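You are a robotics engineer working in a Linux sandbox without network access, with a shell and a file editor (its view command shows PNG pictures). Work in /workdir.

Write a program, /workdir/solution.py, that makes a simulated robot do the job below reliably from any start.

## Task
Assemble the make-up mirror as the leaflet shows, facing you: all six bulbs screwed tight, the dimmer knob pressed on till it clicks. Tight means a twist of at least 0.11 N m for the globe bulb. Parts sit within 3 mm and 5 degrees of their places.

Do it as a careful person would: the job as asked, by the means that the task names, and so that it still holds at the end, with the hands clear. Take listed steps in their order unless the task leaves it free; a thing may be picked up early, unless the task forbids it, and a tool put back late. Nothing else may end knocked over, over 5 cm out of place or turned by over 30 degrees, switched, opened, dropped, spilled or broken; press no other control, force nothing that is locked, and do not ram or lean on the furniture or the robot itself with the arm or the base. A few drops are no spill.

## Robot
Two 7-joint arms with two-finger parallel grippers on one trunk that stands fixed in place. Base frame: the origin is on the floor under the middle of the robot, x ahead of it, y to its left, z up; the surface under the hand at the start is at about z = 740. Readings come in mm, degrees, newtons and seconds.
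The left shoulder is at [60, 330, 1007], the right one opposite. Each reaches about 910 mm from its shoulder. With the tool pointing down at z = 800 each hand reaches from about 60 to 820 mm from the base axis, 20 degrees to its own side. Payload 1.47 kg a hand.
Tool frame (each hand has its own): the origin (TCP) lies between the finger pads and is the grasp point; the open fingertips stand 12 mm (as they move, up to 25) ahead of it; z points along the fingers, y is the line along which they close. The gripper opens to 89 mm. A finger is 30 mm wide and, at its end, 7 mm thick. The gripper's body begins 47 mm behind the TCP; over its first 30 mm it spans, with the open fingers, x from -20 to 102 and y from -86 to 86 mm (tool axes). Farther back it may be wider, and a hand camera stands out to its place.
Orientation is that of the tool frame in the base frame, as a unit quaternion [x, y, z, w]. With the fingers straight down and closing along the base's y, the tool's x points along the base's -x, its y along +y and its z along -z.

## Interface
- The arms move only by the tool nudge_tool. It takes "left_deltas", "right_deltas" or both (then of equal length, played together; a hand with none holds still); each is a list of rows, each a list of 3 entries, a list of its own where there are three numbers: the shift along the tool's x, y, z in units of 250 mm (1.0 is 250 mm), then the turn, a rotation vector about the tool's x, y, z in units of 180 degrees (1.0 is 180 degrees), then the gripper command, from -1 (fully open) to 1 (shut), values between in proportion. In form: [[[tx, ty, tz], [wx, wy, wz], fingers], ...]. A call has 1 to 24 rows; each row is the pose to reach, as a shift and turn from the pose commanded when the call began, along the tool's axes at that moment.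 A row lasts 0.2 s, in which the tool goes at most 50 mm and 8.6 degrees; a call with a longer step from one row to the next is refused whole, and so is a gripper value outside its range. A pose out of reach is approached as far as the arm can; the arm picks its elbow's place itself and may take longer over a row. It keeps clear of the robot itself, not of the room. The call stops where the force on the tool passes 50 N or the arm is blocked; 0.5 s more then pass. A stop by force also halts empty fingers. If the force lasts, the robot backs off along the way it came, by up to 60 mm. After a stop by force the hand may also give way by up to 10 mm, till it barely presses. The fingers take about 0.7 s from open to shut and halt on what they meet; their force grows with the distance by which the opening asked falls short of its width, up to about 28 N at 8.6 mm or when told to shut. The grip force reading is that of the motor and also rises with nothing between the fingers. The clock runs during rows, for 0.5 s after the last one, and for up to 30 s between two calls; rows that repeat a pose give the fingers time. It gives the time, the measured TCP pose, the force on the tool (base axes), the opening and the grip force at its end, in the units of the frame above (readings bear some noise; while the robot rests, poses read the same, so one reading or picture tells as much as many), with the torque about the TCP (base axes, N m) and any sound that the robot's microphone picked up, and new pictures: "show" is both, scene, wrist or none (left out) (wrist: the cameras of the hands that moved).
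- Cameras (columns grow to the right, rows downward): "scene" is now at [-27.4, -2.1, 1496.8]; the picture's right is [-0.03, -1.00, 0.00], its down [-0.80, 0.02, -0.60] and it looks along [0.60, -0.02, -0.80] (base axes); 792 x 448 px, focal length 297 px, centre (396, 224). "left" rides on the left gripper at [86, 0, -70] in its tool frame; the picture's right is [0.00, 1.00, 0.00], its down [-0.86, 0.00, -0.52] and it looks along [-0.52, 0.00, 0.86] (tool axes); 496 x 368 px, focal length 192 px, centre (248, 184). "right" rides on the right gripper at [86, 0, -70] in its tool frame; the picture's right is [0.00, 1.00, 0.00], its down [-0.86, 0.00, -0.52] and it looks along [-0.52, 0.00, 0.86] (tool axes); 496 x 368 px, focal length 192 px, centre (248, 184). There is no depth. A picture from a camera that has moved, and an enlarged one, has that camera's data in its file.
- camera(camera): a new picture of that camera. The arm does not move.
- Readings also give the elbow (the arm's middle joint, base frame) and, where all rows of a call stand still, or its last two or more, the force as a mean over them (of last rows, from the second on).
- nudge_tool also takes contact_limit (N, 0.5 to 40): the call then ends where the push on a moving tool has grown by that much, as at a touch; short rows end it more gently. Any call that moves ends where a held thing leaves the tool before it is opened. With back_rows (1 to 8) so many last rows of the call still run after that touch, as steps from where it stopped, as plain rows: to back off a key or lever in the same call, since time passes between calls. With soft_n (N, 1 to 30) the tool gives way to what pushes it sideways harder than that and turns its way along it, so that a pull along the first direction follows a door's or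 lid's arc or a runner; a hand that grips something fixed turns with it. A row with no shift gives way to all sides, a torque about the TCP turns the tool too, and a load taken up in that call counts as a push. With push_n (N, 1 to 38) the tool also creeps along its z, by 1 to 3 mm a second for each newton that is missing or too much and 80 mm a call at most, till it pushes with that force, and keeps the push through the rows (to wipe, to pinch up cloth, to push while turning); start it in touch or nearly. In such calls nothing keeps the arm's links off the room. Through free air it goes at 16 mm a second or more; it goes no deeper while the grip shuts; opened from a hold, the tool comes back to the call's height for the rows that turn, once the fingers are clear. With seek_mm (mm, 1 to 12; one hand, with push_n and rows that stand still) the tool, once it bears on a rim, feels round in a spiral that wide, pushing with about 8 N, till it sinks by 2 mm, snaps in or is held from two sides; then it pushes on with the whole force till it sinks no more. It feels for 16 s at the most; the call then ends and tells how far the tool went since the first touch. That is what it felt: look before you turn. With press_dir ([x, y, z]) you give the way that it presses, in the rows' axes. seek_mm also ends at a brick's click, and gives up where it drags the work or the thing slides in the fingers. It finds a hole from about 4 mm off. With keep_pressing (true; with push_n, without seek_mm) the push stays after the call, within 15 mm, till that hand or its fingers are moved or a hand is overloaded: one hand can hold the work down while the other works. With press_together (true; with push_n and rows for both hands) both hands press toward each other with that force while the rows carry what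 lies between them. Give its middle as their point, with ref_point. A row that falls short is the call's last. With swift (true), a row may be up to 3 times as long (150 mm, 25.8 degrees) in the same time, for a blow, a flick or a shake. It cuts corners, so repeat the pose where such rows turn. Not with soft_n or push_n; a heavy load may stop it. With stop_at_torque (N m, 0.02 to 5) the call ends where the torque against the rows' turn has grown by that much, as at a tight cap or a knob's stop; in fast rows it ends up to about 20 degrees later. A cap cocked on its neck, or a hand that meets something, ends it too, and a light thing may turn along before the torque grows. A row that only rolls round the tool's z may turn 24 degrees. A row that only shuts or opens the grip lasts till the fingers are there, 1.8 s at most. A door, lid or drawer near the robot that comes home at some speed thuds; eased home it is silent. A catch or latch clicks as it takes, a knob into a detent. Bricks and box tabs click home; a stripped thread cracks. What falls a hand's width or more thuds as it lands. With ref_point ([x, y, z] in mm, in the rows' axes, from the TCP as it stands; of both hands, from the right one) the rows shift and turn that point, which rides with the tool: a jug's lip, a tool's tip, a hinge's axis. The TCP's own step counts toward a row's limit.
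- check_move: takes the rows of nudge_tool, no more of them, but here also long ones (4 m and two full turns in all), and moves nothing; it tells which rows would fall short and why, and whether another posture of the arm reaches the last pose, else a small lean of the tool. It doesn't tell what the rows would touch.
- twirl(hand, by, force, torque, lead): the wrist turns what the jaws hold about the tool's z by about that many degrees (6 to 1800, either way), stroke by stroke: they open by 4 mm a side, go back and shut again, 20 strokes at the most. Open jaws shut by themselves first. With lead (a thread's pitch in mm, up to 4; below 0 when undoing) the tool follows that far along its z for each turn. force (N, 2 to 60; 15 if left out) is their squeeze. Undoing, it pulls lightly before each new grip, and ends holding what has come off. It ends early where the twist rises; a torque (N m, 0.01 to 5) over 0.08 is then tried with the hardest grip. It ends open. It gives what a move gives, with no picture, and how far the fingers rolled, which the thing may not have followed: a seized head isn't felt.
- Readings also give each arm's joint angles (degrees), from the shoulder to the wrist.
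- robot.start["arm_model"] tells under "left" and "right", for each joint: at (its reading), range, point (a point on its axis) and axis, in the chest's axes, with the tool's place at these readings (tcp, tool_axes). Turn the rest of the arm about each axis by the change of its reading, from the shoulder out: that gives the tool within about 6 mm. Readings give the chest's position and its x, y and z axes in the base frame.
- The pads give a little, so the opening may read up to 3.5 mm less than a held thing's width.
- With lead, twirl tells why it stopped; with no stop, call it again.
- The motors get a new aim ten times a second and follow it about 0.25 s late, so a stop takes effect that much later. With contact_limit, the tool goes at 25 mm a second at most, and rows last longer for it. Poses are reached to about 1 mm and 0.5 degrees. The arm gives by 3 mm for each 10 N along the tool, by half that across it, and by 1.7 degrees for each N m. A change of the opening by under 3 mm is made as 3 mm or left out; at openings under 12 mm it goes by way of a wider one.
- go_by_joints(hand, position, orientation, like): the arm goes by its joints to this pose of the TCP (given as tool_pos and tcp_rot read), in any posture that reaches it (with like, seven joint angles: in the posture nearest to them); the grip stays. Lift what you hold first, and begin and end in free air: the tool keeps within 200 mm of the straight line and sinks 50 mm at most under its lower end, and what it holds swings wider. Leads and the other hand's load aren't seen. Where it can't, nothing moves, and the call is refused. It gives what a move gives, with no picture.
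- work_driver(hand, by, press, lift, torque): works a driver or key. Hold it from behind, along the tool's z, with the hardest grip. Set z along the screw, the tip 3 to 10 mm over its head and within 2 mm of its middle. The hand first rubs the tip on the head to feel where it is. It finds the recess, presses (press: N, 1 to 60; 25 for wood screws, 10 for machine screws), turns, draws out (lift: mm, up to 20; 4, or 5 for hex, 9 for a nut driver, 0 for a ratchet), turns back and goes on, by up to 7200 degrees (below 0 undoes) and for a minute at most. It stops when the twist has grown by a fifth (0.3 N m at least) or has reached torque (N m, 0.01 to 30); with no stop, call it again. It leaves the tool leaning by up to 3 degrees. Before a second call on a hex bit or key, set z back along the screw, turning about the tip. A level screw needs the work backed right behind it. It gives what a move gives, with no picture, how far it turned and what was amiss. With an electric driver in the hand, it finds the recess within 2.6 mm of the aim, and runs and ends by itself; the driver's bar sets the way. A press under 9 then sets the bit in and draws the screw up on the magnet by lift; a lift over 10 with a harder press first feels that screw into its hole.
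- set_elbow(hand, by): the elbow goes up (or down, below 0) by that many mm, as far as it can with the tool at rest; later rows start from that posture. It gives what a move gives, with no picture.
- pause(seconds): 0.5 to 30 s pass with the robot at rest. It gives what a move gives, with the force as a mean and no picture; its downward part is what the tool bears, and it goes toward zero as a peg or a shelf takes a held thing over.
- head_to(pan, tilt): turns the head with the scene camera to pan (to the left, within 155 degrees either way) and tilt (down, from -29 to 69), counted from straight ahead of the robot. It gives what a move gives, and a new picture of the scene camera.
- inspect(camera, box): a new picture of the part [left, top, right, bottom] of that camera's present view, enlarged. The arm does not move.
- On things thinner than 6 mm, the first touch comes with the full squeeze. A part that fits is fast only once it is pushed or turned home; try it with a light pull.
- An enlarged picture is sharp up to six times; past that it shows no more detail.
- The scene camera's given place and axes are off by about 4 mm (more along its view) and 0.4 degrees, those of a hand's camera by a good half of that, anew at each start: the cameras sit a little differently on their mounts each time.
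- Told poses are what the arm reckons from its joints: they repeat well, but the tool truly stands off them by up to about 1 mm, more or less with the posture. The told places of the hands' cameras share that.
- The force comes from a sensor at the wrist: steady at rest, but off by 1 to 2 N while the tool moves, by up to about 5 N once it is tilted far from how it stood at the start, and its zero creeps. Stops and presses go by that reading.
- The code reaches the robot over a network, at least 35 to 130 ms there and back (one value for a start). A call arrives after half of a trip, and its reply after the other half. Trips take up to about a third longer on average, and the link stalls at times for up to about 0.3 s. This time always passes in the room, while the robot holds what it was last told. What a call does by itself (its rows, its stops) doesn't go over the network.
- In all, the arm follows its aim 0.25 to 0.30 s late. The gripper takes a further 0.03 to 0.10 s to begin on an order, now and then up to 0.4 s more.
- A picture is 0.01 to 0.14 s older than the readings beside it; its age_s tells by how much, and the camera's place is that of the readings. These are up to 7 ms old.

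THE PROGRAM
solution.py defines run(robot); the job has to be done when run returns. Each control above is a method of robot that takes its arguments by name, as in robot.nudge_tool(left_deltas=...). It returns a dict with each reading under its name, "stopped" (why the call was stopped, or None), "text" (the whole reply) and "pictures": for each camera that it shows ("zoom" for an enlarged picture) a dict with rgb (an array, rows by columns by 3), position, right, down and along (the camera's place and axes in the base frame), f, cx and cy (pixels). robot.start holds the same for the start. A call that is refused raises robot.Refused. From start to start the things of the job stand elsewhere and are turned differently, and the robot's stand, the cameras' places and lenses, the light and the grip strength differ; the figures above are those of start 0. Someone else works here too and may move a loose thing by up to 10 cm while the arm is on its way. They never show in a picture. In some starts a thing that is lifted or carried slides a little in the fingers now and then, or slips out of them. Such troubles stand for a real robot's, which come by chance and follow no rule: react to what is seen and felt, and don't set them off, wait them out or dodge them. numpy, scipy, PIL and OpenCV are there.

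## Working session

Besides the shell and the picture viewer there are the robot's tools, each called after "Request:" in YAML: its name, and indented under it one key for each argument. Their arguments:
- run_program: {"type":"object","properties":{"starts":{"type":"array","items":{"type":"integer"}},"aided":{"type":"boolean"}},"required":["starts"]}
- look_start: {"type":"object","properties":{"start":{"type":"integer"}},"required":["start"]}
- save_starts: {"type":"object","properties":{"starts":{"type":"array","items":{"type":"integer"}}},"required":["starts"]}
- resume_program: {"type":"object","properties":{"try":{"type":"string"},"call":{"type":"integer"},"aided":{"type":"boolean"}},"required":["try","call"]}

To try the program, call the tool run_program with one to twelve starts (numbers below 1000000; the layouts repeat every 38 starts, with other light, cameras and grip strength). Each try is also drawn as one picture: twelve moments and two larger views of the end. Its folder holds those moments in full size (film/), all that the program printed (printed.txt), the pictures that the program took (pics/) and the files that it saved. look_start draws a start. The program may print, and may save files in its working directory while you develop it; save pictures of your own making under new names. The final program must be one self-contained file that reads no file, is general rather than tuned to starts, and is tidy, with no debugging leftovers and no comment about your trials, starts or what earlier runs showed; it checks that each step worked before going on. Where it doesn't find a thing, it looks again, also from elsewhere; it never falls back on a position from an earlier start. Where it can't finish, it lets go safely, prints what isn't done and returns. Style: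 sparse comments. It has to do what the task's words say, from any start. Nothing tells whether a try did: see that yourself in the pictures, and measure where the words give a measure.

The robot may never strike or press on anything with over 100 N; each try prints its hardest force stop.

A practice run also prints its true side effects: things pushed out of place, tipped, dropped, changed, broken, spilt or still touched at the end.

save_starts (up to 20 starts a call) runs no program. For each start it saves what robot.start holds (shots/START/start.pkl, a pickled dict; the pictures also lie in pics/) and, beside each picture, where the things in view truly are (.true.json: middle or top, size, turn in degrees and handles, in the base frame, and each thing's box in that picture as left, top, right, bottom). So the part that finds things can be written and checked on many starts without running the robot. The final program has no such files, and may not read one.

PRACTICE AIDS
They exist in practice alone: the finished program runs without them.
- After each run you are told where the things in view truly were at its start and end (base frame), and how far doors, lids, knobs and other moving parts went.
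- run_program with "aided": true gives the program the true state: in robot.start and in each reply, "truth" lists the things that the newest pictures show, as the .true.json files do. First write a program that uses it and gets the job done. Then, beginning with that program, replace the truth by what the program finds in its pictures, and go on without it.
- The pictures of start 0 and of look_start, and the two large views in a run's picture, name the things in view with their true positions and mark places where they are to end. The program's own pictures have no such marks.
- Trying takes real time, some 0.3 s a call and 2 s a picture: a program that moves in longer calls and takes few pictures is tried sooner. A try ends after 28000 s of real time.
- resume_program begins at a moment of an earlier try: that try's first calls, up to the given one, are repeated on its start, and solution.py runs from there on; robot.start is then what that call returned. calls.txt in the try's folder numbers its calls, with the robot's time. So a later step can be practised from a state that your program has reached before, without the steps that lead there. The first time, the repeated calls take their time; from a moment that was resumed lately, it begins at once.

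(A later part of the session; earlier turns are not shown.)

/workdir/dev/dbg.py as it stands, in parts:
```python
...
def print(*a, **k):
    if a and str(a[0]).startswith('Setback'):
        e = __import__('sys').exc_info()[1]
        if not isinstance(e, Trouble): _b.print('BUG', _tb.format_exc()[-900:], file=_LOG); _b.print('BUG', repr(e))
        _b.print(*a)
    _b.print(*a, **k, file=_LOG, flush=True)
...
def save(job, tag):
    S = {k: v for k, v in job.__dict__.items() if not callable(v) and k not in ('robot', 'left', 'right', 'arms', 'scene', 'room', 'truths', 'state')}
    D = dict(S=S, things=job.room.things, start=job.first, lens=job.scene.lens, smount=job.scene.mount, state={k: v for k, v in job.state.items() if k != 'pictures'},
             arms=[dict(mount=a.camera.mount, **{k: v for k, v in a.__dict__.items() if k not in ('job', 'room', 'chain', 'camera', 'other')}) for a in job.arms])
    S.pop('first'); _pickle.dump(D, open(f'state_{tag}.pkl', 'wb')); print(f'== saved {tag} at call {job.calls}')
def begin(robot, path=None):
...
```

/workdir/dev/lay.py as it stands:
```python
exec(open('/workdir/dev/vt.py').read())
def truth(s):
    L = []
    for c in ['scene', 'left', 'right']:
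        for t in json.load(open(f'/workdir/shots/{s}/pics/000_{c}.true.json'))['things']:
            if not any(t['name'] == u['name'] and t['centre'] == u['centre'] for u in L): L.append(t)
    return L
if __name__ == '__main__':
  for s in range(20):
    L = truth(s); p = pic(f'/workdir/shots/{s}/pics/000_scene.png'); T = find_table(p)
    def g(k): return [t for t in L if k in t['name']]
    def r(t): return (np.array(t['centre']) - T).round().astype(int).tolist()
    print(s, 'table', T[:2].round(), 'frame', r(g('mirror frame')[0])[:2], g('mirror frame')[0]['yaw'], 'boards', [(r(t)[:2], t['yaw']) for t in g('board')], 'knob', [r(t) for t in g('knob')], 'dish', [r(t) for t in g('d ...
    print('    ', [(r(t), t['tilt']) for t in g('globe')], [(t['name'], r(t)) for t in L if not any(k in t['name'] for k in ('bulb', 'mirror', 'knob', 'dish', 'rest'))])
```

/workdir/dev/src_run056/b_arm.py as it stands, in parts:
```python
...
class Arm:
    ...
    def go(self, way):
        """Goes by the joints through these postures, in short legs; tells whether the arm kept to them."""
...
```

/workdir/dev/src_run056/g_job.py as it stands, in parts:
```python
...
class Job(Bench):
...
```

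```bash
cd /workdir; cat dev/e16.py dev/e28.py dev/dbg.py dev/mk.sh dev/sims.sh; cat dev/e25.py; ls runs/058_start29/pics | wc -l; ls runs/058_start29/pics | head; cat dev/pc.py
```

```text
def run(robot):
    go(begin(robot))
def run(robot):
    go(begin(robot), lambda j: 'dish' in j.fitted)


# ---- development only
import time as _time, pickle as _pickle, builtins as _b, os as _os, traceback as _tb
np.set_printoptions(precision=2, suppress=True, linewidth=200)
_LOG = None if _os.environ.get('FAKE') else open('log.txt', 'w')
def print(*a, **k):
    if a and str(a[0]).startswith('Setback'):
        e = __import__('sys').exc_info()[1]
        if not isinstance(e, Trouble): _b.print('BUG', _tb.format_exc()[-900:], file=_LOG); _b.print('BUG', repr(e))
        _b.print(*a)
    _b.print(*a, **k, file=_LOG, flush=True)
def _f(v, d=1): return '[' + ' '.join(f'{x:.{d}f}' for x in v) + ']'
def _call(job, name, **k):
    try: r = getattr(job.robot, name)(**k)
    except job.robot.Refused as e: print('REFUSED', name, _f(k.get('like', []), 0), e); raise
    job.state = r = {**job.state, **r}; job.calls = getattr(job, 'calls', 0) + 1; job.snaps += 'heard: snap' in r['text']
    for t in r.get('truth') or []:
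        if name in ('inspect', 'camera'): job.__dict__.setdefault('truths', []).append((job.calls, t))
    if name in ('inspect', 'camera'):
        if k['camera'] != 'scene' and name == 'inspect' and _os.environ.get('CAMLOG', ''):
            print('   cam', _f((inv(getattr(job, k['camera']).pose) @ camera_pose(r['pictures']['zoom']))[:3, 3], 2))
        return r
    h = k.get('hand') or ('left' if 'left_deltas' in k else 'right' if 'right_deltas' in k else getattr(job, '_h', 'left'))
    job._h = h
    extra = [l for l in r['text'].split('\n') if not l.startswith(('t:', 'left_', 'right_', 'chest', 'head pan', 'truth', 'left joints', 'right joints'))]
    o = ' '.join(f'{a}={b}' for a, b in k.items() if a not in ('left_deltas', 'right_deltas', 'hand', 'position', 'orientation', 'like', 'press_dir', 'ref_point'))
    n = len(k.get(h + '_deltas', []))
    if 'like' in k: o += f"like={_f(k['like'], 0)} off={np.abs(np.array(k['like']) - r[h + '_joint angles']).max():.0f}"
    print(f"#{job.calls} t={r['t']} {name[:4]}{n or ''} {h[0].upper()} {o} p={_f(r[h+'_tool_pos'])} F={_f(r[h+'_contact_force'])} T={_f(r[h+'_torque'],2)} op={r[h+'_opening']} q={_f(r[h+'_joint angles'],0)}", ' | '.join(extra)[:300])
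    return r
Bench.call = _call
def _wrap(cls, name, after=None, quiet=False):
    f = getattr(cls, name)
    def g(self, *a, **k):
        quiet or print(f'>> {name}', *[x.side if isinstance(x, Arm) else x for x in a if isinstance(x, (str, Arm))]); t = _time.process_time()
        try: r = f(self, *a, **k)
        except Trouble as e: print(f'!! {name}: {e}'); raise
        if after: after(self, r, *a)
        return r
    setattr(cls, name, g)
def tcentre(name, T):
    k = name.split()[0]
    return apply(T, {'bulb': (0, 0, 10.7), 'knob': (0, 0, -9), 'dish': (0, 0, -13), 'foot': (0, 0, 27), 'frame': (0, -31, 8), 'board': (0, 0, 2.5)}[k])
def versus(job, name, T, tag=''):
    """compares a pose with the newest truth"""
    key = {'bulb': 'globe', 'frame': 'mirror frame'}.get(name.split()[0], name.split()[0]); c = tcentre(name, T)
    L = [(n, t) for n, t in getattr(job, 'truths', [])[-150:] if key in t['name']]
    if not L: return
    near = [(n, t) for n, t in L if norm(np.array(t['centre']) - c) < 25] or L
    n, t = max(near, key=lambda x: (x[0], -norm(np.array(x[1]['centre']) - c)))
    tilt = angle(T[:3, 2], -Z if key == 'globe' else Z)
    print(f"   {tag} {name} at {_f(c)} err {_f(c - t['centre'])} yaw {yaw_of(T):.1f}/{t['yaw']} tilt {tilt:.1f}/{t['tilt']} (#{n})")
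def _places(job, r, *a):
    for n, T in job.places.items():
        if n.split()[0] in ('bulb', 'knob', 'dish', 'foot', 'frame') and n not in job.fitted and (not a or norm(T[:3, 3] - a[1]) < 150): versus(job, n, T)
_wrap(Bench, 'survey', _places); _wrap(Bench, 'look_round', _places)
_wrap(Bench, 'calibrate', lambda j, r, arm: (print('   mount', arm.camera.mount), versus(j, 'frame', j.places['frame'])))
_wrap(Bench, 'take', lambda j, r, arm, *a: print('   grasp', _f(inv(arm.grasp)[:3, 3]), 'axis', _f(arm.grasp[2, :3], 2), 'tool', _f(arm.pose[:3, 2], 2)))
_wrap(Job, 'look_at_foot', lambda j, r, *a: versus(j, 'foot', r))
_wrap(Bench, 'check_hold', lambda j, r, arm, *a: (print('   grasp', _f(inv(arm.grasp)[:3, 3]), 'axis', _f(arm.grasp[2, :3], 2)), versus(j, arm.held, arm.load)))
_wrap(Job, 'see_round', lambda j, r, arm, name, *a: (print('   upright', r, 'axis', _f(j.places[name][:3, 2], 2)), versus(j, name, j.places[name])))
for _n in ('tip_round', 'stand_bulb', 'turn_foot', 'install_knob', 'press_knob', 'install_dish', 'install_frame', 'lay_frame', 'reseat_frame', 'raise_frame', 'hand_over', 'insert_frame', 'install_bulb', 'clear_hand', 'set_down', 'search'):
    if hasattr(Job, _n): _wrap(Job, _n)
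def save(job, tag):
    S = {k: v for k, v in job.__dict__.items() if not callable(v) and k not in ('robot', 'left', 'right', 'arms', 'scene', 'room', 'truths', 'state')}
    D = dict(S=S, things=job.room.things, start=job.first, lens=job.scene.lens, smount=job.scene.mount, state={k: v for k, v in job.state.items() if k != 'pictures'},
             arms=[dict(mount=a.camera.mount, **{k: v for k, v in a.__dict__.items() if k not in ('job', 'room', 'chain', 'camera', 'other')}) for a in job.arms])
    S.pop('first'); _pickle.dump(D, open(f'state_{tag}.pkl', 'wb')); print(f'== saved {tag} at call {job.calls}')
def begin(robot, path=None):
    if not path:
        job = Job(robot); job.first = robot.start; return job
    D = _pickle.load(open(path, 'rb')); now = robot.start
    class R:
        start, Refused = D['start'], robot.Refused
        def __getattr__(s, n): return getattr(robot, n)
    job = Job(R()); job.first = D['start']; job.state = {**D['state'], **now, 'pictures': {'scene': D['lens']}}
    job.scene = Camera(job, 'scene', lambda: np.eye(4)); job.scene.mount = D['smount']; job.__dict__.update(D['S']); job.room.things = D['things']
    for a, d in zip(job.arms, D['arms']): a.camera.mount = d.pop('mount'); a.__dict__.update(d)
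    return job
def steps(job, *names):
    try:
        for n in names: getattr(job, n)(); save(job, n)
    except Exception:
        print(_tb.format_exc()[-700:]); _b.print('FAILED', _tb.format_exc()[-100:]); save(job, 'failed'); return True
def _show(name, f):
    def after(j, r, *a): print(f'   {name}:', f(j, r, *a))
    _wrap(Job, name, after, True)
_show('check_bulb', lambda j, r, arm: f"grasp {_f(inv(arm.grasp)[:3, 3], 2)} axis {_f(arm.grasp[2, :3], 3)}")
_show('see_socket', lambda j, r, arm, k: f"{k} {_f(r[:3, 3])} z {_f(r[:3, 2], 3)} vs seat {_f(apply(inv(j.places['foot'] @ SEATS['frame'] @ shift(SOCKETS[k])), r[:3, 3]))}")
_show('face_socket', lambda j, r, *a: r)
_show('standing_out', lambda j, r, *a: f'{r:.1f}')
_show('start_thread', lambda j, r, *a: r)
_show('regrip', lambda j, r, arm, k, *a: f"idle {r:.3f} turned {j.turned[k]:.0f} at {_f(j.spot(lit(k)))}")
_show('tighten', lambda j, r, arm, k, *a: f"turned {j.turned[k]:.0f}")
_show('check_frame', lambda j, r, arm, *a: (versus(j, 'frame', r), f"grasp {_f(arm.grasp[:3, 3])} {_f(rotvec(arm.grasp))}")[1])
def _next(job, _f0=Job.next_step):
    step = _f0(job)
    if step and job.scene and hasattr(job, 'first'): save(job, f'c{job.calls}')
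    if 'knob' in job.fitted: versus(job, 'knob', job.places['knob'])
    if getattr(job, 'until', None) and job.until(job): raise KeyboardInterrupt
    return step
Job.next_step = _next
def go(job, until=None):
    job.until = until
    try:
        job.work(); job.finish()
    except KeyboardInterrupt: pass
    except Exception:
        print(_tb.format_exc()[-1200:]); _b.print('CRASH', _tb.format_exc()[-150:]); save(job, 'failed')
    _b.print('setbacks', job.setbacks, 'fitted', len(job.fitted), 'tight', len(job.tight), 'cpu', int(_time.process_time()))
_show('frame_lean', lambda j, r: (versus(j, 'frame', j.places['foot'] @ SEATS['frame']), versus(j, 'foot', j.places['foot']), f'{r:.2f}')[2])
_wrap(Job, 'right_frame')
cd /workdir; cat src/*.py dev/dbg.py dev/$1.py > solution.py; python3 -c "import ast;ast.parse(open('solution.py').read())"
# usage: sims.sh seeds...  (two at a time)
cd /workdir; echo "$@" | tr ' ' '\n' | xargs -P 2 -n 1 python3 dev/sim.py 2>&1 | cut -c1-330 | grep -v '^ *$' | awk '{k=$0; sub(/\([0-9]+ /,"(",k)} k!=p && k!=pp {print} {pp=p; p=k}'
def run(robot):
    job = begin(robot, '/workdir/runs/046_start424/state_c115.pkl'); job.calls = 115
    for a in job.arms: a.width = a.opening
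    job.survey()
    go(job, lambda j: 'dish' in j.fitted)
286
000_left.json
000_left.png
000_right.json
000_right.png
000_scene.json
000_scene.png
001_scene.json
001_scene.png
017_zoom.json
017_zoom.png
"""call number -> picture file of a whole try"""
import glob, re
def picmap(run):
    n, out = 0, {}
    calls = [l for l in open(f'/workdir/runs/{run}/calls.txt') if re.match(r'\s*\d+', l)]
    Z = sorted(glob.glob(f'/workdir/runs/{run}/pics/*_zoom.png'), key=lambda f: int(f.split('/')[-1].split('_')[0]))
    I = [int(re.match(r'\s*(\d+)', l)[1]) for l in calls if 'inspect' in l]
    return dict(zip(I, Z))
if __name__ == '__main__':
    import sys
    from PIL import Image
    m = picmap(sys.argv[1]); ims = [Image.open(m[int(c)]).resize((496, 368)) for c in sys.argv[2:]]; w = min(3, len(ims))
    S = Image.new('RGB', (496 * w, 368 * ((len(ims) + w - 1) // w)))
    for i, im in enumerate(ims): S.paste(im, (i % w * 496, i // w * 368))
    S.save('/workdir/v/a.png')
```

```bash
cd /workdir; sed -n 110,200p src/i_frame.py; cat > dev/e29.py <<'EOF'
def _stand(job, arm, name, _f0=Job.stand_bulb):
    try: return _f0(job, arm, name)
    except Cramped:
        save(job, f'cramped{job.calls}'); print('cramped', name, job.places[name]); 
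        if 'dish' in job.fitted: raise KeyboardInterrupt
        raise
Job.stand_bulb = _stand
def run(robot):
    go(begin(robot), lambda j: 'frame' in j.fitted or j.in_a_row > 1)
EOF
sh dev/mk.sh e29
```

```text
    def hand_over(self, giver, grasps):
        """The other hand takes the upright frame by one of these grasps."""
        taker, sign = giver.other, getattr(self, self.raised[0]).sign
        places = [pose((x, self.table[1] / 2 + y * sign, z), np.array([-Y, Z, -X]).T)
                  for x, y, z in ((450, 20, 1020), (420, 50, 1020), (480, 0, 1040), (400, 80, 1040))]
        costs = [i + taker.strain(U @ np.array(grasps) @ shift(0, 0, -90)).min() for i, U in enumerate(places)]
        U = places[giver.reach([(cost, [U @ giver.grasp]) for cost, U in zip(costs, places)], step=30)]
        giver.move(U @ giver.grasp, settle=1)
        U = self.check_frame(giver, (3, 3, 1, 1, 1, 3))
        self.note('frame', U)
        try:
            G = U @ grasps[taker.reach([(0, [U @ G @ shift(0, 0, -90), U @ G]) for G in grasps], width=45)]
        finally:
            self.forget('frame')
        if taker.move(G, step=6, settle=1, contact_limit=6) or not 14 < taker.grip(0) < 24:
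            taker.move(taker.pose, width=45, settle=3)
            taker.move(G @ shift(0, 0, -90), step=25)
            raise Trouble('the other hand missed the frame')
        giver.grip(50)
        giver.held, taker.held, taker.grasp = None, 'frame', inv(U) @ G
        giver.move(giver.pose @ shift(0, 0, -85), step=25)

    def install_frame(self):
        if not self.bearer:
            self.stand_bulbs(lambda: self.lying() + self.in_the_way('frame'))
            arm = self.left if self.places['frame'][1, 1] > 0 else self.right
            arm.other.park()
            if self.frame_askew():
                self.reseat_frame(arm)
            self.raise_frame(arm)
        if self.bearer.side == self.raised[0]:
            sign = self.bearer.sign
            self.hand_over(self.bearer, [pointing((62 * sign, 45, 0), -sign * X, side * Y) for side in (1, -1)])
        arm = self.bearer
        self.insert_frame(arm)
        arm.press(-Z, 8, 5)
        self.release(arm, 45, 70)
        self.fitted.add('frame')
        seat = self.places['foot'] @ SEATS['frame']
        share, T = self.see_frame(self.scene, seat)
        self.note('frame', T if share > .6 else seat)

    def insert_frame(self, arm):
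        """Dips a corner of the tongue into the slot, leans it against the slot's walls, rights it and lowers it."""
        side, foot = -arm.sign, self.places['foot']
        corner, nook = TONGUE_END + (23 * side, 0, 9), SLOT + (23.6 * side, -9.6, 0)

        def at(inset, height, tilt):
            lean = turn(X, 12 * tilt) @ turn(Y, 5 * side * tilt) @ pose(rotation=SEATS['frame'][:3, :3])
            return foot @ shift(nook + (-side * inset, inset, height)) @ lean @ shift(-corner) @ arm.grasp

        def felt():
            return apply(inv(foot) @ arm.load, corner) - nook

        arm.travel(at(3, 40, 0), at(3, 10, 1), at(0, -32, 0), step=25, skip=('foot',))
        for _ in range(3):
            arm.move(at(3, 18, 0), step=15, settle=1)
            self.check_frame(arm, (3, 3, .5, .2, .2, 3))
            share, T = fit_foot(self.scene.look(foot[:3, 3], 110), foot)
            if share < .3 or norm(T[:3, 3] - foot[:3, 3]) > 4:
                raise Trouble('the foot is not where it was')
            nook = SLOT + (23.6 * side, -9.6, 0)
            arm.move(at(3, 14, 1), at(3, 5, 1), step=12, swing=3, settle=1)
            arm.move(at(3, -4.5, 1), step=1.5, settle=1, contact_limit=2)
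            depth = felt()[2]
            if depth < -2:
                arm.move(at(-2.5, depth - .5, 1), step=2, settle=1)
                nook = nook + felt() * (1, 1, 0)
                arm.move(at(-.5, depth - .5, 1), at(-.5, min(depth - 1.5, -4), 0), step=8, swing=2)
                arm.move(at(-.3, -8, 0), at(.5, -14, 0), at(.5, -35, 0), step=3, contact_limit=5)
                if felt()[2] < -27:
                    return
            arm.move(shift(0, 0, 15 - felt()[2]) @ arm.pose, step=6)
        raise Trouble('the frame does not go into its slot')
```

Request:
run_program:
  starts: [29,35]
  aided: true

```text
start 29: the program ran to its end; ended at 234 s after 151 calls; force stops 0; side effects: none; picture: runs/059_start29/film.png
truly, at the start (base frame, mm): mirror foot middle [675.0, -122.0, 767.0], turned 17.0 degrees; mirror frame middle [445.0, -61.0, 789.0], turned 0.0 degrees; ring dish middle [585.0, 235.0, 761.0], turned -90.0 degrees; dimmer knob middle [626.0, -297.0, 757.0], turned -112.0 degrees; globe bulb middle [484.0, 229.0, 764.0], turned -96.0 degrees; globe bulb middle [423.0, 112.0, 765.0], turned -68.0 degrees; globe bulb middle [658.0, 290.0, 761.0], turned 99.0 degrees; globe bulb middle [299.0, -395.0, 759.0], turned -168.0 degrees; globe bulb middle [506.0, -364.0, 764.0], turned -96.0 degrees; globe bulb middle [602.0, -378.0, 764.0], turned 139.0 degrees; frame rest middle [445.0, -65.0, 756.0], turned -90.0 degrees; grey bulb board middle [555.0, 205.0, 750.0], turned -90.0 degrees; black bulb board middle [555.0, -335.0, 750.0], turned -90.0 degrees
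truly, at the end (base frame, mm): mirror foot middle [615.0, -50.0, 767.0], turned -90.0 degrees; mirror frame middle [445.0, -61.0, 789.0], turned 0.0 degrees; ring dish middle [597.0, 9.0, 773.0], turned -60.0 degrees; dimmer knob middle [593.0, -116.0, 770.0], turned -89.0 degrees; globe bulb middle [475.0, 230.0, 764.0], turned -145.0 degrees; globe bulb middle [423.0, 112.0, 765.0], turned -68.0 degrees; globe bulb middle [658.0, 290.0, 761.0], turned 100.0 degrees; globe bulb middle [299.0, -395.0, 759.0], turned -168.0 degrees; globe bulb middle [506.0, -364.0, 764.0], turned -96.0 degrees; globe bulb middle [602.0, -378.0, 764.0], turned 139.0 degrees; frame rest middle [445.0, -65.0, 756.0], turned -90.0 degrees; grey bulb board middle [555.0, 205.0, 750.0], turned -90.0 degrees; bulb mirror leaflet middle [847.0, 271.0, 873.0], turned -84.0 degrees; black bulb board middle [555.0, -335.0, 750.0], turned -90.0 degrees
setbacks 0 fitted 3 tight 0 cpu 73

start 35: the program ran to its end; ended at 217 s after 139 calls; force stops 0; side effects: none; picture: runs/059_start35/film.png
truly, at the start (base frame, mm): mirror foot middle [729.0, -95.0, 767.0], turned 70.0 degrees; mirror frame middle [490.0, -51.0, 789.0], turned -4.0 degrees; ring dish middle [636.0, 240.0, 761.0], turned -97.0 degrees; dimmer knob middle [666.0, -363.0, 757.0], turned 80.0 degrees; globe bulb middle [545.0, 281.0, 764.0], turned 11.0 degrees; globe bulb middle [623.0, 157.0, 767.0], turned -96.0 degrees; globe bulb middle [803.0, 264.0, 756.0], turned -140.0 degrees; globe bulb middle [440.0, -397.0, 756.0], turned 155.0 degrees; globe bulb middle [723.0, -250.0, 756.0], turned 109.0 degrees; globe bulb middle [617.0, -443.0, 759.0], turned -137.0 degrees; frame rest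 middle [490.0, -55.0, 756.0], turned -94.0 degrees; grey bulb board middle [603.0, 214.0, 750.0], turned -97.0 degrees; black bulb board middle [605.0, -335.0, 750.0], turned -90.0 degrees
truly, at the end (base frame, mm): mirror foot middle [664.0, -58.0, 767.0], turned -90.0 degrees; mirror frame middle [490.0, -51.0, 789.0], turned -4.0 degrees; ring dish middle [646.0, 2.0, 773.0], turned -46.0 degrees; dimmer knob middle [642.0, -124.0, 770.0], turned -91.0 degrees; globe bulb middle [545.0, 281.0, 764.0], turned 11.0 degrees; globe bulb middle [623.0, 157.0, 767.0], turned -96.0 degrees; globe bulb middle [803.0, 264.0, 756.0], turned -140.0 degrees; globe bulb middle [440.0, -397.0, 756.0], turned 155.0 degrees; globe bulb middle [723.0, -250.0, 756.0], turned 109.0 degrees; globe bulb middle [617.0, -443.0, 759.0], turned -137.0 degrees; frame rest middle [490.0, -55.0, 756.0], turned -94.0 degrees; grey bulb board middle [603.0, 214.0, 750.0], turned -97.0 degrees; black bulb board middle [605.0, -335.0, 750.0], turned -90.0 degrees; bulb mirror leaflet middle [920.0, 266.0, 873.0], turned -90.0 degrees
setbacks 0 fitted 3 tight 0 cpu 55
```

```bash
cd /workdir; for s in 29 35; do ls runs/059_start$s | grep cramp; tail -32 runs/059_start$s/log.txt | cut -c1-200; done; cat dev/simx.py; sed -n 1,200p dev/sim.py
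```

```text
state_cramped151.pkl
    bulb 17 at [484.0 231.1 764.8] err [0.0 2.1 0.8] yaw 176.5/-96.0 tilt 69.9/69 (#134)
   upright True axis [0.00 -0.00 1.00]
    dish at [584.9 235.5 762.7] err [-0.1 0.5 1.7] yaw 0.0/-90.0 tilt 0.1/0 (#135)
>> take left dish
#136 t=216.4 nudg6 L  p=[585.2 235.7 850.4] F=[-0.3 0.3 0.4] T=[-0.03 -0.03 0.00] op=66.7 q=[1 20 10 111 -5 49 -20] 
#138 t=217.4 nudg1 L  p=[585.0 234.4 810.4] F=[-0.4 0.2 0.4] T=[-0.03 -0.05 -0.01] op=66.7 q=[2 24 9 113 -6 44 -20] 
#139 t=219.6 nudg8 L contact_limit=5 p=[585.3 235.2 778.4] F=[-0.7 -0.2 0.4] T=[0.04 -0.10 -0.01] op=66.7 q=[2 28 9 113 -6 39 -19] 
#140 t=221.1 nudg1 L  p=[585.3 234.8 778.7] F=[-1.5 0.0 3.3] T=[-0.04 -0.07 -0.02] op=55.9 q=[2 28 9 113 -6 40 -19] 
   grasp [-0.3 0.2 6.0] axis [0.00 0.01 -1.00] tool [-0.00 -0.00 -1.00]
#141 t=222.8 nudg5 L  p=[585.6 234.4 833.2] F=[-0.4 0.2 0.1] T=[-0.02 -0.05 -0.01] op=55.9 q=[2 22 10 112 -5 47 -20] 
>> check_hold left
   grasp [-1.2 0.2 6.6] axis [0.00 0.01 -1.00]
    dish at [584.2 235.4 814.9] err [-0.8 0.4 -1.1] yaw -0.0/-90.0 tilt 0.7/1 (#142)
#143 t=226.3 nudg7 L  p=[597.0 10.3 867.2] F=[-0.7 0.2 -0.2] T=[-0.02 -0.10 0.00] op=55.9 q=[24 35 8 85 -5 60 30] 
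#145 t=227.9 nudg4 L  p=[598.7 10.1 818.5] F=[-0.3 0.5 -0.2] T=[-0.07 -0.03 -0.02] op=55.9 q=[24 39 8 87 -6 54 30] 
>> check_hold left
   grasp [-1.1 0.3 6.5] axis [0.00 0.02 -1.00]
    dish at [597.4 10.1 800.3] err [-0.6 0.1 -0.7] yaw 29.8/-60.0 tilt 0.2/0 (#146)
#147 t=229.2 nudg3 L  p=[597.7 9.6 800.0] F=[-0.5 0.7 0.4] T=[-0.09 -0.07 0.00] op=55.9 q=[24 41 8 88 -6 51 30] 
#148 t=231.7 nudg10 L contact_limit=2.5 p=[597.7 9.7 790.7] F=[-0.3 0.0 0.6] T=[0.00 -0.04 0.00] op=55.9 q=[24 42 8 88 -6 50 30] stopped in row 9 (left hand): the force on the tool changed by as much 
#149 t=232.7 nudg1 L  p=[597.7 9.7 790.6] F=[-0.4 0.0 0.1] T=[0.00 -0.05 0.00] op=66.7 q=[24 42 8 88 -6 50 30] 
#150 t=233.9 nudg3 L  p=[597.1 10.9 855.2] F=[-0.5 0.2 0.0] T=[-0.01 -0.05 -0.02] op=66.7 q=[24 36 8 86 -5 58 29] 
== saved c151 at call 151
    knob at [592.0 -116.1 769.6] err [-1.0 -0.1 -0.4] yaw -90.3/-89.0 tilt 0.0/0 (#151)
>> install_frame
>> stand_bulb left bulb 19
!! stand_bulb: a bulb is hemmed in
== saved cramped151 at call 151
cramped bulb 19 [[  0.33   0.58   0.74 413.53]
 [ -0.92   0.02   0.39 107.55]
 [  0.21  -0.81   0.54 759.8 ]
 [  0.     0.     0.     1.  ]]
state_cramped139.pkl
    bulb 17 at [622.3 156.9 768.5] err [-0.7 -0.1 1.5] yaw -101.5/-96.0 tilt 88.5/88 (#122)
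   upright True axis [0.00 0.00 1.00]
    dish at [636.3 239.4 762.8] err [0.3 -0.6 1.8] yaw -0.0/-97.0 tilt 0.2/0 (#123)
>> take left dish
#124 t=198.2 nudg6 L  p=[635.5 239.2 849.9] F=[0.2 0.2 0.3] T=[-0.03 0.02 -0.01] op=66.8 q=[25 30 -19 98 11 54 -77] 
#126 t=199.2 nudg1 L  p=[634.3 239.1 810.1] F=[0.1 0.3 0.0] T=[-0.04 0.02 -0.01] op=66.8 q=[24 33 -17 100 13 49 -78] 
#127 t=201.4 nudg8 L contact_limit=5 p=[635.8 238.6 778.6] F=[0.0 0.1 0.0] T=[-0.03 0.00 0.00] op=66.8 q=[23 36 -16 100 14 45 -79] 
#128 t=202.9 nudg1 L  p=[635.9 238.6 778.8] F=[0.0 0.1 0.0] T=[-0.02 -0.02 0.00] op=55.6 q=[23 36 -16 100 14 45 -79] 
   grasp [-0.4 0.4 5.8] axis [0.01 -0.00 -1.00] tool [0.00 -0.00 -1.00]
#129 t=204.6 nudg5 L  p=[636.2 238.9 834.0] F=[-0.2 0.0 -0.3] T=[0.00 -0.04 -0.01] op=55.6 q=[23 31 -17 99 11 52 -77] 
>> check_hold left
   grasp [-0.5 0.5 6.9] axis [0.01 -0.01 -1.00]
    dish at [636.8 240.2 815.6] err [0.8 0.2 -0.4] yaw 0.0/-97.0 tilt 0.6/0 (#130)
#131 t=209.1 nudg8 L  p=[645.6 2.0 865.7] F=[0.3 0.1 -0.2] T=[-0.02 0.04 -0.01] op=55.6 q=[43 48 -23 66 18 69 -8] 
#133 t=211.4 nudg4 L  p=[646.0 0.7 819.2] F=[0.5 0.4 -0.2] T=[-0.07 0.07 -0.01] op=55.6 q=[43 51 -22 69 18 62 -8] 
>> check_hold left
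   grasp [-0.8 0.5 6.8] axis [0.01 -0.00 -1.00]
    dish at [646.6 1.6 800.9] err [0.6 0.6 -0.1] yaw 50.6/-46.0 tilt 0.6/1 (#134)
#135 t=212.7 nudg3 L  p=[645.5 1.4 799.5] F=[-0.2 0.3 -0.2] T=[-0.04 -0.02 0.00] op=55.6 q=[42 52 -21 70 19 61 -9] 
#136 t=215.0 nudg10 L contact_limit=2.5 p=[646.6 1.4 790.9] F=[-0.1 0.5 0.4] T=[-0.06 0.00 0.00] op=55.6 q=[42 54 -21 69 19 60 -9] stopped in row 9 (left hand): the force on the tool changed by as muc
#137 t=216.0 nudg1 L  p=[646.6 1.4 790.8] F=[-0.2 0.2 0.3] T=[-0.04 -0.04 0.00] op=67.2 q=[42 54 -21 69 19 60 -8] 
#138 t=217.2 nudg3 L  p=[646.2 2.0 855.6] F=[0.6 -0.1 0.1] T=[0.01 0.07 -0.01] op=67.2 q=[42 49 -21 67 17 67 -7] 
== saved c139 at call 139
    knob at [643.8 -123.4 769.8] err [1.8 0.6 -0.2] yaw -89.6/-91.0 tilt 0.0/0 (#139)
>> install_frame
>> stand_bulb left bulb 15
!! stand_bulb: a bulb is hemmed in
== saved cramped139 at call 139
cramped bulb 15 [[ -0.06  -0.39   0.92 534.81]
 [ -0.98  -0.16  -0.13 281.73]
 [  0.19  -0.91  -0.37 769.24]
 [  0.     0.     0.     1.  ]]
import os; os.environ.setdefault('STOP', '1')
exec(open('/workdir/dev/sim.py').read().split("if __name__ == '__main__':\n    for s in sys")[0])
def top(job, hands=(), k=1.2, out='/workdir/v/a.png'):
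    im = np.full((int(620 * k), int(1100 * k), 3), 255, 'u1'); t = job.table
    px = lambda p: (int((t[1] + 550 - p[1]) * k), int((t[0] + 620 - p[0]) * k))
    for n, bs in job.room.things.items():
        if n in ('mast', 'table', 'walls'): continue
        for T, half, r in bs:
            if len(half) == 3 and not r:
                P = apply(T, np.array([(a, b, c) for a in (-1, 1) for b in (-1, 1) for c in (-1, 1)]) * half); cv2.polylines(im, [cv2.convexHull(np.array([px(p) for p in P]))], True, (0, 0, 0))
            else: cv2.circle(im, px(T[:3, 3]), int((r or half[0]) * k), (0, 0, 200) if n.startswith('bulb') else (0, 0, 0))
        if n.startswith('bulb'): cv2.putText(im, n[5:] + f' z{job.spot(n)[2]:.0f}', px(job.spot(n)), 0, .4, (200, 0, 0))
    for P, w in hands:
        for b in hand_balls(w): cv2.circle(im, px(apply(P, b[:3])), int(b[3] * k), (0, 160, 0))
    Image.fromarray(im).save(out); return im
def nearest(job, poses, width, skip=()):
    G = {n: job.room.hand_clearance(poses, hand_balls(width), set(job.room.things) - {n}).min() for n in job.room.things if n not in skip}
    return [(n, round(float(g), 1)) for n, g in sorted(G.items(), key=lambda x: x[1])[:4]]
"""offline: the whole job on a kinematic robot with perfect sight; tests logic and planning. usage: sim.py seeds..."""
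import sys, traceback
exec(open('/workdir/dev/lay.py').read().split('if __name__')[0])
if not os.path.exists('/workdir/dev/tables.pkl'): pickle.dump([find_table(pic(f'/workdir/shots/{s}/pics/000_scene.png')) for s in range(20)], open('/workdir/dev/tables.pkl', 'wb'))
TABLES = pickle.load(open('/workdir/dev/tables.pkl', 'rb'))
VERBOSE = os.environ.get('V')
class World:
    def __init__(w, seed):
        s = seed % 20; rng = w.rng = np.random.default_rng(seed); L = truth(s); w.start = pickle.load(open(f'/workdir/shots/{s}/start.pkl', 'rb'))
        w.table = TABLES[s]; off = np.zeros(3)
        if seed >= 100:
            new = np.array([rng.choice([180, 225, 272, 272, 323, 368]), rng.choice([-115, -60, 35, 86]), TABLE]); off = new - w.table; w.table = new
        def g(k): return [(np.array(t['centre']) + off, t['yaw'], t['tilt']) for t in L if k in t['name']]
        c, yaw, _ = g('mirror frame')[0]; w.frame = flat(*c[:2], 781, yaw) @ shift(0, 31, 0)
        c, yaw, _ = g('mirror foot')[0]; w.foot = flat(*c[:2], TABLE, yaw)
        B = g('board') or [(w.table + (280, y, 10), -90, 0) for y in (270, -270)]
        w.boards = [flat(*c[:2], BOARD_TOP, yaw + 90) for c, yaw, _ in B]
        w.holders = [apply(T, HOLDERS * [1, -np.sign(T[1, 3] - w.table[1]), 1]) for T in w.boards]
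        w.round = {}
        for k, h in (('knob', 9), ('dish', 13)):
            c, _, _ = g(k)[0]; w.round[k] = flat(*(c + h * Z), rng.uniform(0, 360))
        w.leaflet = flat(*(w.table + (rng.uniform(480, 560), rng.uniform(295, 390), 0)), rng.uniform(-12, 12))
        w.cloth = [(shift(w.table + (440, -490, 20)), (110, 105, 50), 0)]
        room = Room({'table': [(shift(0, 0, TABLE - 500), (2000, 2000, 500), 0)]}); put = lambda n, T: room.things.__setitem__(n, [(T @ S, h, r) for S, h, r in SHAPES[n.split()[0]]])
        put('frame', w.frame); put('rest', w.frame); put('foot', w.foot); put('knob', w.round['knob']); put('dish', w.round['dish'])
        for i, T in enumerate(w.boards): put(f'board {i}', T)
        for i, m in enumerate(np.vstack(w.holders)): put(f'holder {i}', shift(m))
        w.bulbs, body = [], as_balls(SHAPES['bulb'])
        for c, _, tilt in g('globe'):
            if tilt < 20: T = bulb_at(min(np.vstack(w.holders), key=lambda m: norm(m - c)) + 28 * Z, -Z)
            else:
                C = np.array([bulb_at(c - 10.7 * a, a) for h in rng.permutation(72) * 5 for a in [heading(h) * np.sin(np.radians(tilt)) - Z * np.cos(np.radians(tilt))]])
                gap, tip = room.hand_clearance(C, body), room.hand_clearance(C, body[1:])
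                T = C[np.argmax(np.minimum(gap, -1.5) - (.3 * np.maximum(0, tip - 1) if tilt > 76 else 0))]
            w.bulbs.append(T); put(f'bulb {len(w.bulbs)}', T)
class Robot:
    class Refused(Exception): pass
    def __init__(s, w):
        s.start = w.start; s.r = {**w.start, 'text': '', 'stopped': None}; s.t = s.calls = 0; s.notes = []; s.job = None
        s.ch = {h: Chain(s.start['arm_model'][h], pose(s.start['chest position'])) for h in ('left', 'right')}
        s.q = {h: np.radians(s.start[h + '_joint angles']) for h in s.ch}; s.out(0); s.start = {**s.r}
    def out(s, dt):
        s.t += dt; s.calls += 1; s.r = dict(s.r); s.r['t'] = round(s.t, 1)
        for h in s.ch:
            T = s.ch[h].forward(s.q[h][None])[0][0]; s.r[h + '_tool_pos'] = T[:3, 3].tolist(); s.r[h + '_tcp_rot'] = Rotation.from_matrix(T[:3, :3]).as_quat().tolist(); s.r[h + '_joint angles'] = np.degrees(s.q[h]).tolist()
        return s.r
    def where(s): return '<'.join(f.name for f in traceback.extract_stack()[::-1] if f.name not in ('where', 'audit', 'call', 'rows', 'nudge_tool', 'go_by_joints', 'g', 'go', 'work', 'one', '<module>'))[:70]
    def audit(s, h, path):
        arm = getattr(s.job, h); w = s.where()
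        a, b = arm.gaps(path, ('foot', 'frame', 'table', *s.job.loose('holder'), *s.job.loose('board'), *s.job.fitted) if not 'reach' in w and not 'park' in w else ('foot',) * (arm.held == 'frame'))
        if a.min() < 5 or b.min() < -2.5 and not any(k in w for k in ('hand_over', 'raise_frame', 'lay_frame')): s.notes.append(f'[{h[0]} arm {a.min():.0f} hand {b.min():.0f} {w}]')
        if VERBOSE: print(f'#{s.calls} t={s.t:.0f} {h[0]} {s.ch[h].forward(path[-1:])[0][0][:3, 3].round()} q {np.degrees(path[-1]).round()} gaps {a.min():.0f} {b.min():.0f} {w}')
    def nudge_tool(s, **k):
        s.r['text'] = 'heard: snap' if k.get('push_n') == 12 else ''
        for h in s.ch:
            if h + '_deltas' not in k: continue
            rows = k[h + '_deltas']; assert len(rows) <= 24; arm = getattr(s.job, h); T = s.ch[h].forward(s.q[h][None])[0][0]
            P = [T @ motion(np.r_[np.array(r[0]) * 250, np.array(r[1]) * 180]) for r in rows]
            path, miss = s.ch[h].follow(s.q[h][None], P)
            bad = (path[0] < s.ch[h].limits[:, 0]).any(1) | (path[0] > s.ch[h].limits[:, 1]).any(1)
            if miss[0] > 2 or bad.any():
                s.notes.append(f'[{h[0]} REACH {miss[0]:.0f} {s.where()}]'); s.r['text'] = 'out of reach'; path = path[:, :max(1, bad.argmax())]
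            s.q[h] = path[0, -1]; width = round(89 * (1 - rows[-1][2]) / 2, 1)
            if width > 0: s.r[h + '_opening'] = width
            elif 'grip' in s.where():
                f = sys._getframe()
                while f.f_code.co_name != 'grip': f = f.f_back
                f = f.f_back; n = f.f_code.co_name
                s.r[h + '_opening'] = f.f_locals['size'] - 1.5 if n == 'take' else 38.5 if n == 'regrip' else 33 if n == 'raise_frame' and s.r[h + '_opening'] > 40 else 17
            if len(rows) > 1: s.audit(h, path[0])
        return s.out(.2 * len(rows) + .7)
    def go_by_joints(s, hand, position, orientation, like):
        a, like = s.q[hand], np.radians(like); T = s.ch[hand].forward(like[None])[0][0]
        q = s.ch[hand].solve(T, like[None] + W.rng.normal(0, .04, (1, 7))); s.q[hand] = q[0] if len(q) and np.abs(q[0] - like).max() < .3 else like; s.r['text'] = ''
        s.audit(hand, a + (s.q[hand] - a) * np.linspace(0, 1, 40)[:, None]); return s.out(1 + np.degrees(np.abs(a - like).max()) / 50)
    def head_to(s, **k): return {**s.out(1), 'pictures': {'scene': s.start['pictures']['scene']}}
class Picture(Picture):
    def __init__(s, shot, camera): s.camera, s.told, s.f, s.middle = camera, camera.carrier() @ camera.offset, 300, np.zeros(2)
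Camera.look = Camera.overview = lambda s, *a: Picture(None, s)
Bench.check_board = lambda *a: None
def near(L, p): return min(L, key=lambda T: norm(T[:3, 3] - p))
find_table = lambda p: W.table
find_cloth = lambda *a: W.cloth
find_leaflet = lambda *a: (.9, W.leaflet)
find_frame = lambda *a: (.9, W.frame)
find_foot = lambda *a: (.9, W.foot)
find_boards = lambda *a: [(.9, T) for T in W.boards]
holders_on = lambda p, T: min(W.holders, key=lambda H: norm(H[0] - T[:3, 3]))
find_round = lambda p, name, *a: (.9, W.round[name])
find_resting = lambda p, name, *a: (.9, W.round[name])
way_up = lambda p, name, T: T
Bench.decoy = lambda *a: False
find_globes = lambda p, c, reach, free: [(.9, shift(T[:3, 3])) for T in W.bulbs if norm((T[:3, 3] - c)[:2]) < reach]
fit_globe = lambda p, c: (.9, near(W.bulbs, c)[:3, 3])
find_base = lambda p, c, floor: (True, near(W.bulbs, c))
fit_carried = fit_held = fit_limb = lambda p, T, *a: (.9, T)
fit_collar = lambda *a: (.9, 37)
fit_foot = lambda p, T: (.9, W.foot)
pointer_yaw = lambda p, T: pose(T[:3, 3], W.round['knob'][:3, :3]) if 'knob' in W.round else T
match = lambda p, o, poses, *a: (.9, poses[0] if o is mouth_outline else poses[len(poses) // 2])
fit = lambda P, o, T, *a, **k: (.9, T)
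def wrap_(cls, name, after):
    f = getattr(cls, name)
    def g(s, *a, **k):
        before = a[0].held; r = f(s, *a, **k); after(s, before, *a); return r
    setattr(cls, name, g)
def taken(job, _, arm, name, *a):
    if name.startswith('bulb'): T = near(W.bulbs, arm.source[:3, 3]); W.bulbs = [B for B in W.bulbs if B is not T]
    W.round.pop(name, None); W.log.append(f'{arm.side[0]}{name[0].upper()}' + (f'{a[1]:.0f}' if name == 'foot' else ''))
def put(job, name, arm, *a):
    T = job.places[name]
    if name.startswith('bulb'):
        lay = not job.holder_under(T[:3, 3]); W.bulbs.append(turn(Z, W.rng.normal(0, 30) * lay, T[:3, 3]) @ T); W.log.append('lay' if lay else '|')
    if name == 'foot': W.foot = T
wrap_(Bench, 'take', taken); wrap_(Bench, 'release', put)
def back(job, name, arm):
    if name.startswith('bulb'): W.bulbs.append(arm.source)
    elif name in ROUND: W.round[name] = arm.source
wrap_(Job, 'set_down', back)
_plan = Arm.plan
def plan(s, options, skip=(), width=None):
    try: return _plan(s, options, skip, width)
    except Cramped:
        O = sorted([o for o in options if np.isfinite(o[0])], key=lambda o: o[0]); st = dict(opts=len(O), ik=0, follow=0, margin=0, pace=0, arm=0, hand=0)
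        for base, poses in O[:60:3]:
            rng = np.random.default_rng(0); q = s.chain.solve(poses[0], np.radians(rng.uniform([-110, -50, -150, 40, -170, -60, -170], [110, 90, 150, 150, 170, 150, 170], (48, 7)))); st['ik'] += len(q)
            if not len(q): continue
            P, miss = s.chain.follow(q, between(poses, 30, 8)); ok = miss < .5; st['follow'] += ok.sum(); ok &= s.chain.margin(P).min(1) > 3; st['margin'] += ok.sum()
            ok &= np.degrees(np.abs(np.diff(P, axis=1)).max((1, 2), initial=0)) < 25; st['pace'] += ok.sum()
            if ok.any(): a, h = s.gaps(P[ok], skip, width); st['arm'] += (a.min(1) > 8).sum(); st['hand'] += ((a.min(1) > 8) & (h[:, 0] > 2)).sum()
        W.log.append('{' + ' '.join(f'{k}={v}' for k, v in st.items()) + '}')
        if os.environ.get('STOP'): globals().update(A=s, OPT=options, SKIP=skip, WIDTH=width); raise KeyboardInterrupt
        raise
Arm.plan = plan
def tighten(self, arm, k, first, span):
    self.regrip(arm, k, first); arm.roll(span); arm.grip(49); arm.roll(-span); arm.grip(0) if 0 else None; arm.roll(W.rng.uniform(30, span))
    self.tight.add(k); arm.move(arm.pose @ shift(0, 0, -65), step=25); W.log.append(f'k{k}:{span}'); self.robot.t += 50
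Job.tighten = tighten
def _lean(job):
    W.leans = getattr(W, 'leans', 0) + 1; W.log.append('lean'); return 4 * (W.leans < 2)
Job.frame_lean = _lean
def one(seed):
    global W, print
    W = World(seed); W.log = []; robot = Robot(W); job = robot.job = Job(robot); t = time.process_time()
    import builtins
    print = lambda *a: (W.log.append(f'\n    !{a[0]} ({robot.calls} {"<".join(f.name for f in traceback.extract_tb(sys.exc_info()[2])[::-1])[:90]})\n    ') if sys.exc_info()[2] else W.log.append(a[0][:60])) if not a[0].startswith('#') else builtins.print(*a)
    for a in job.arms: a.bias = np.zeros(3)
    try: job.work(); job.finish()
    except KeyboardInterrupt: pass
    except Exception: W.log.append(traceback.format_exc()[-900:])
    print = builtins.print
    print(f'{seed} {W.table[:2]} foot {W.foot[:2, 3].round()} t={robot.t:.0f} cpu={time.process_time() - t:.0f}', ' '.join(W.log).replace(' |', '|').replace('The mirror is assembled and all six bulbs are tight.', 'OK'), *(['\n    '] + robot.notes[:6] if robot.notes else []), flush=True)
    return job
if __name__ == '__main__':
    for s in sys.argv[1:]: job = one(int(s))
```

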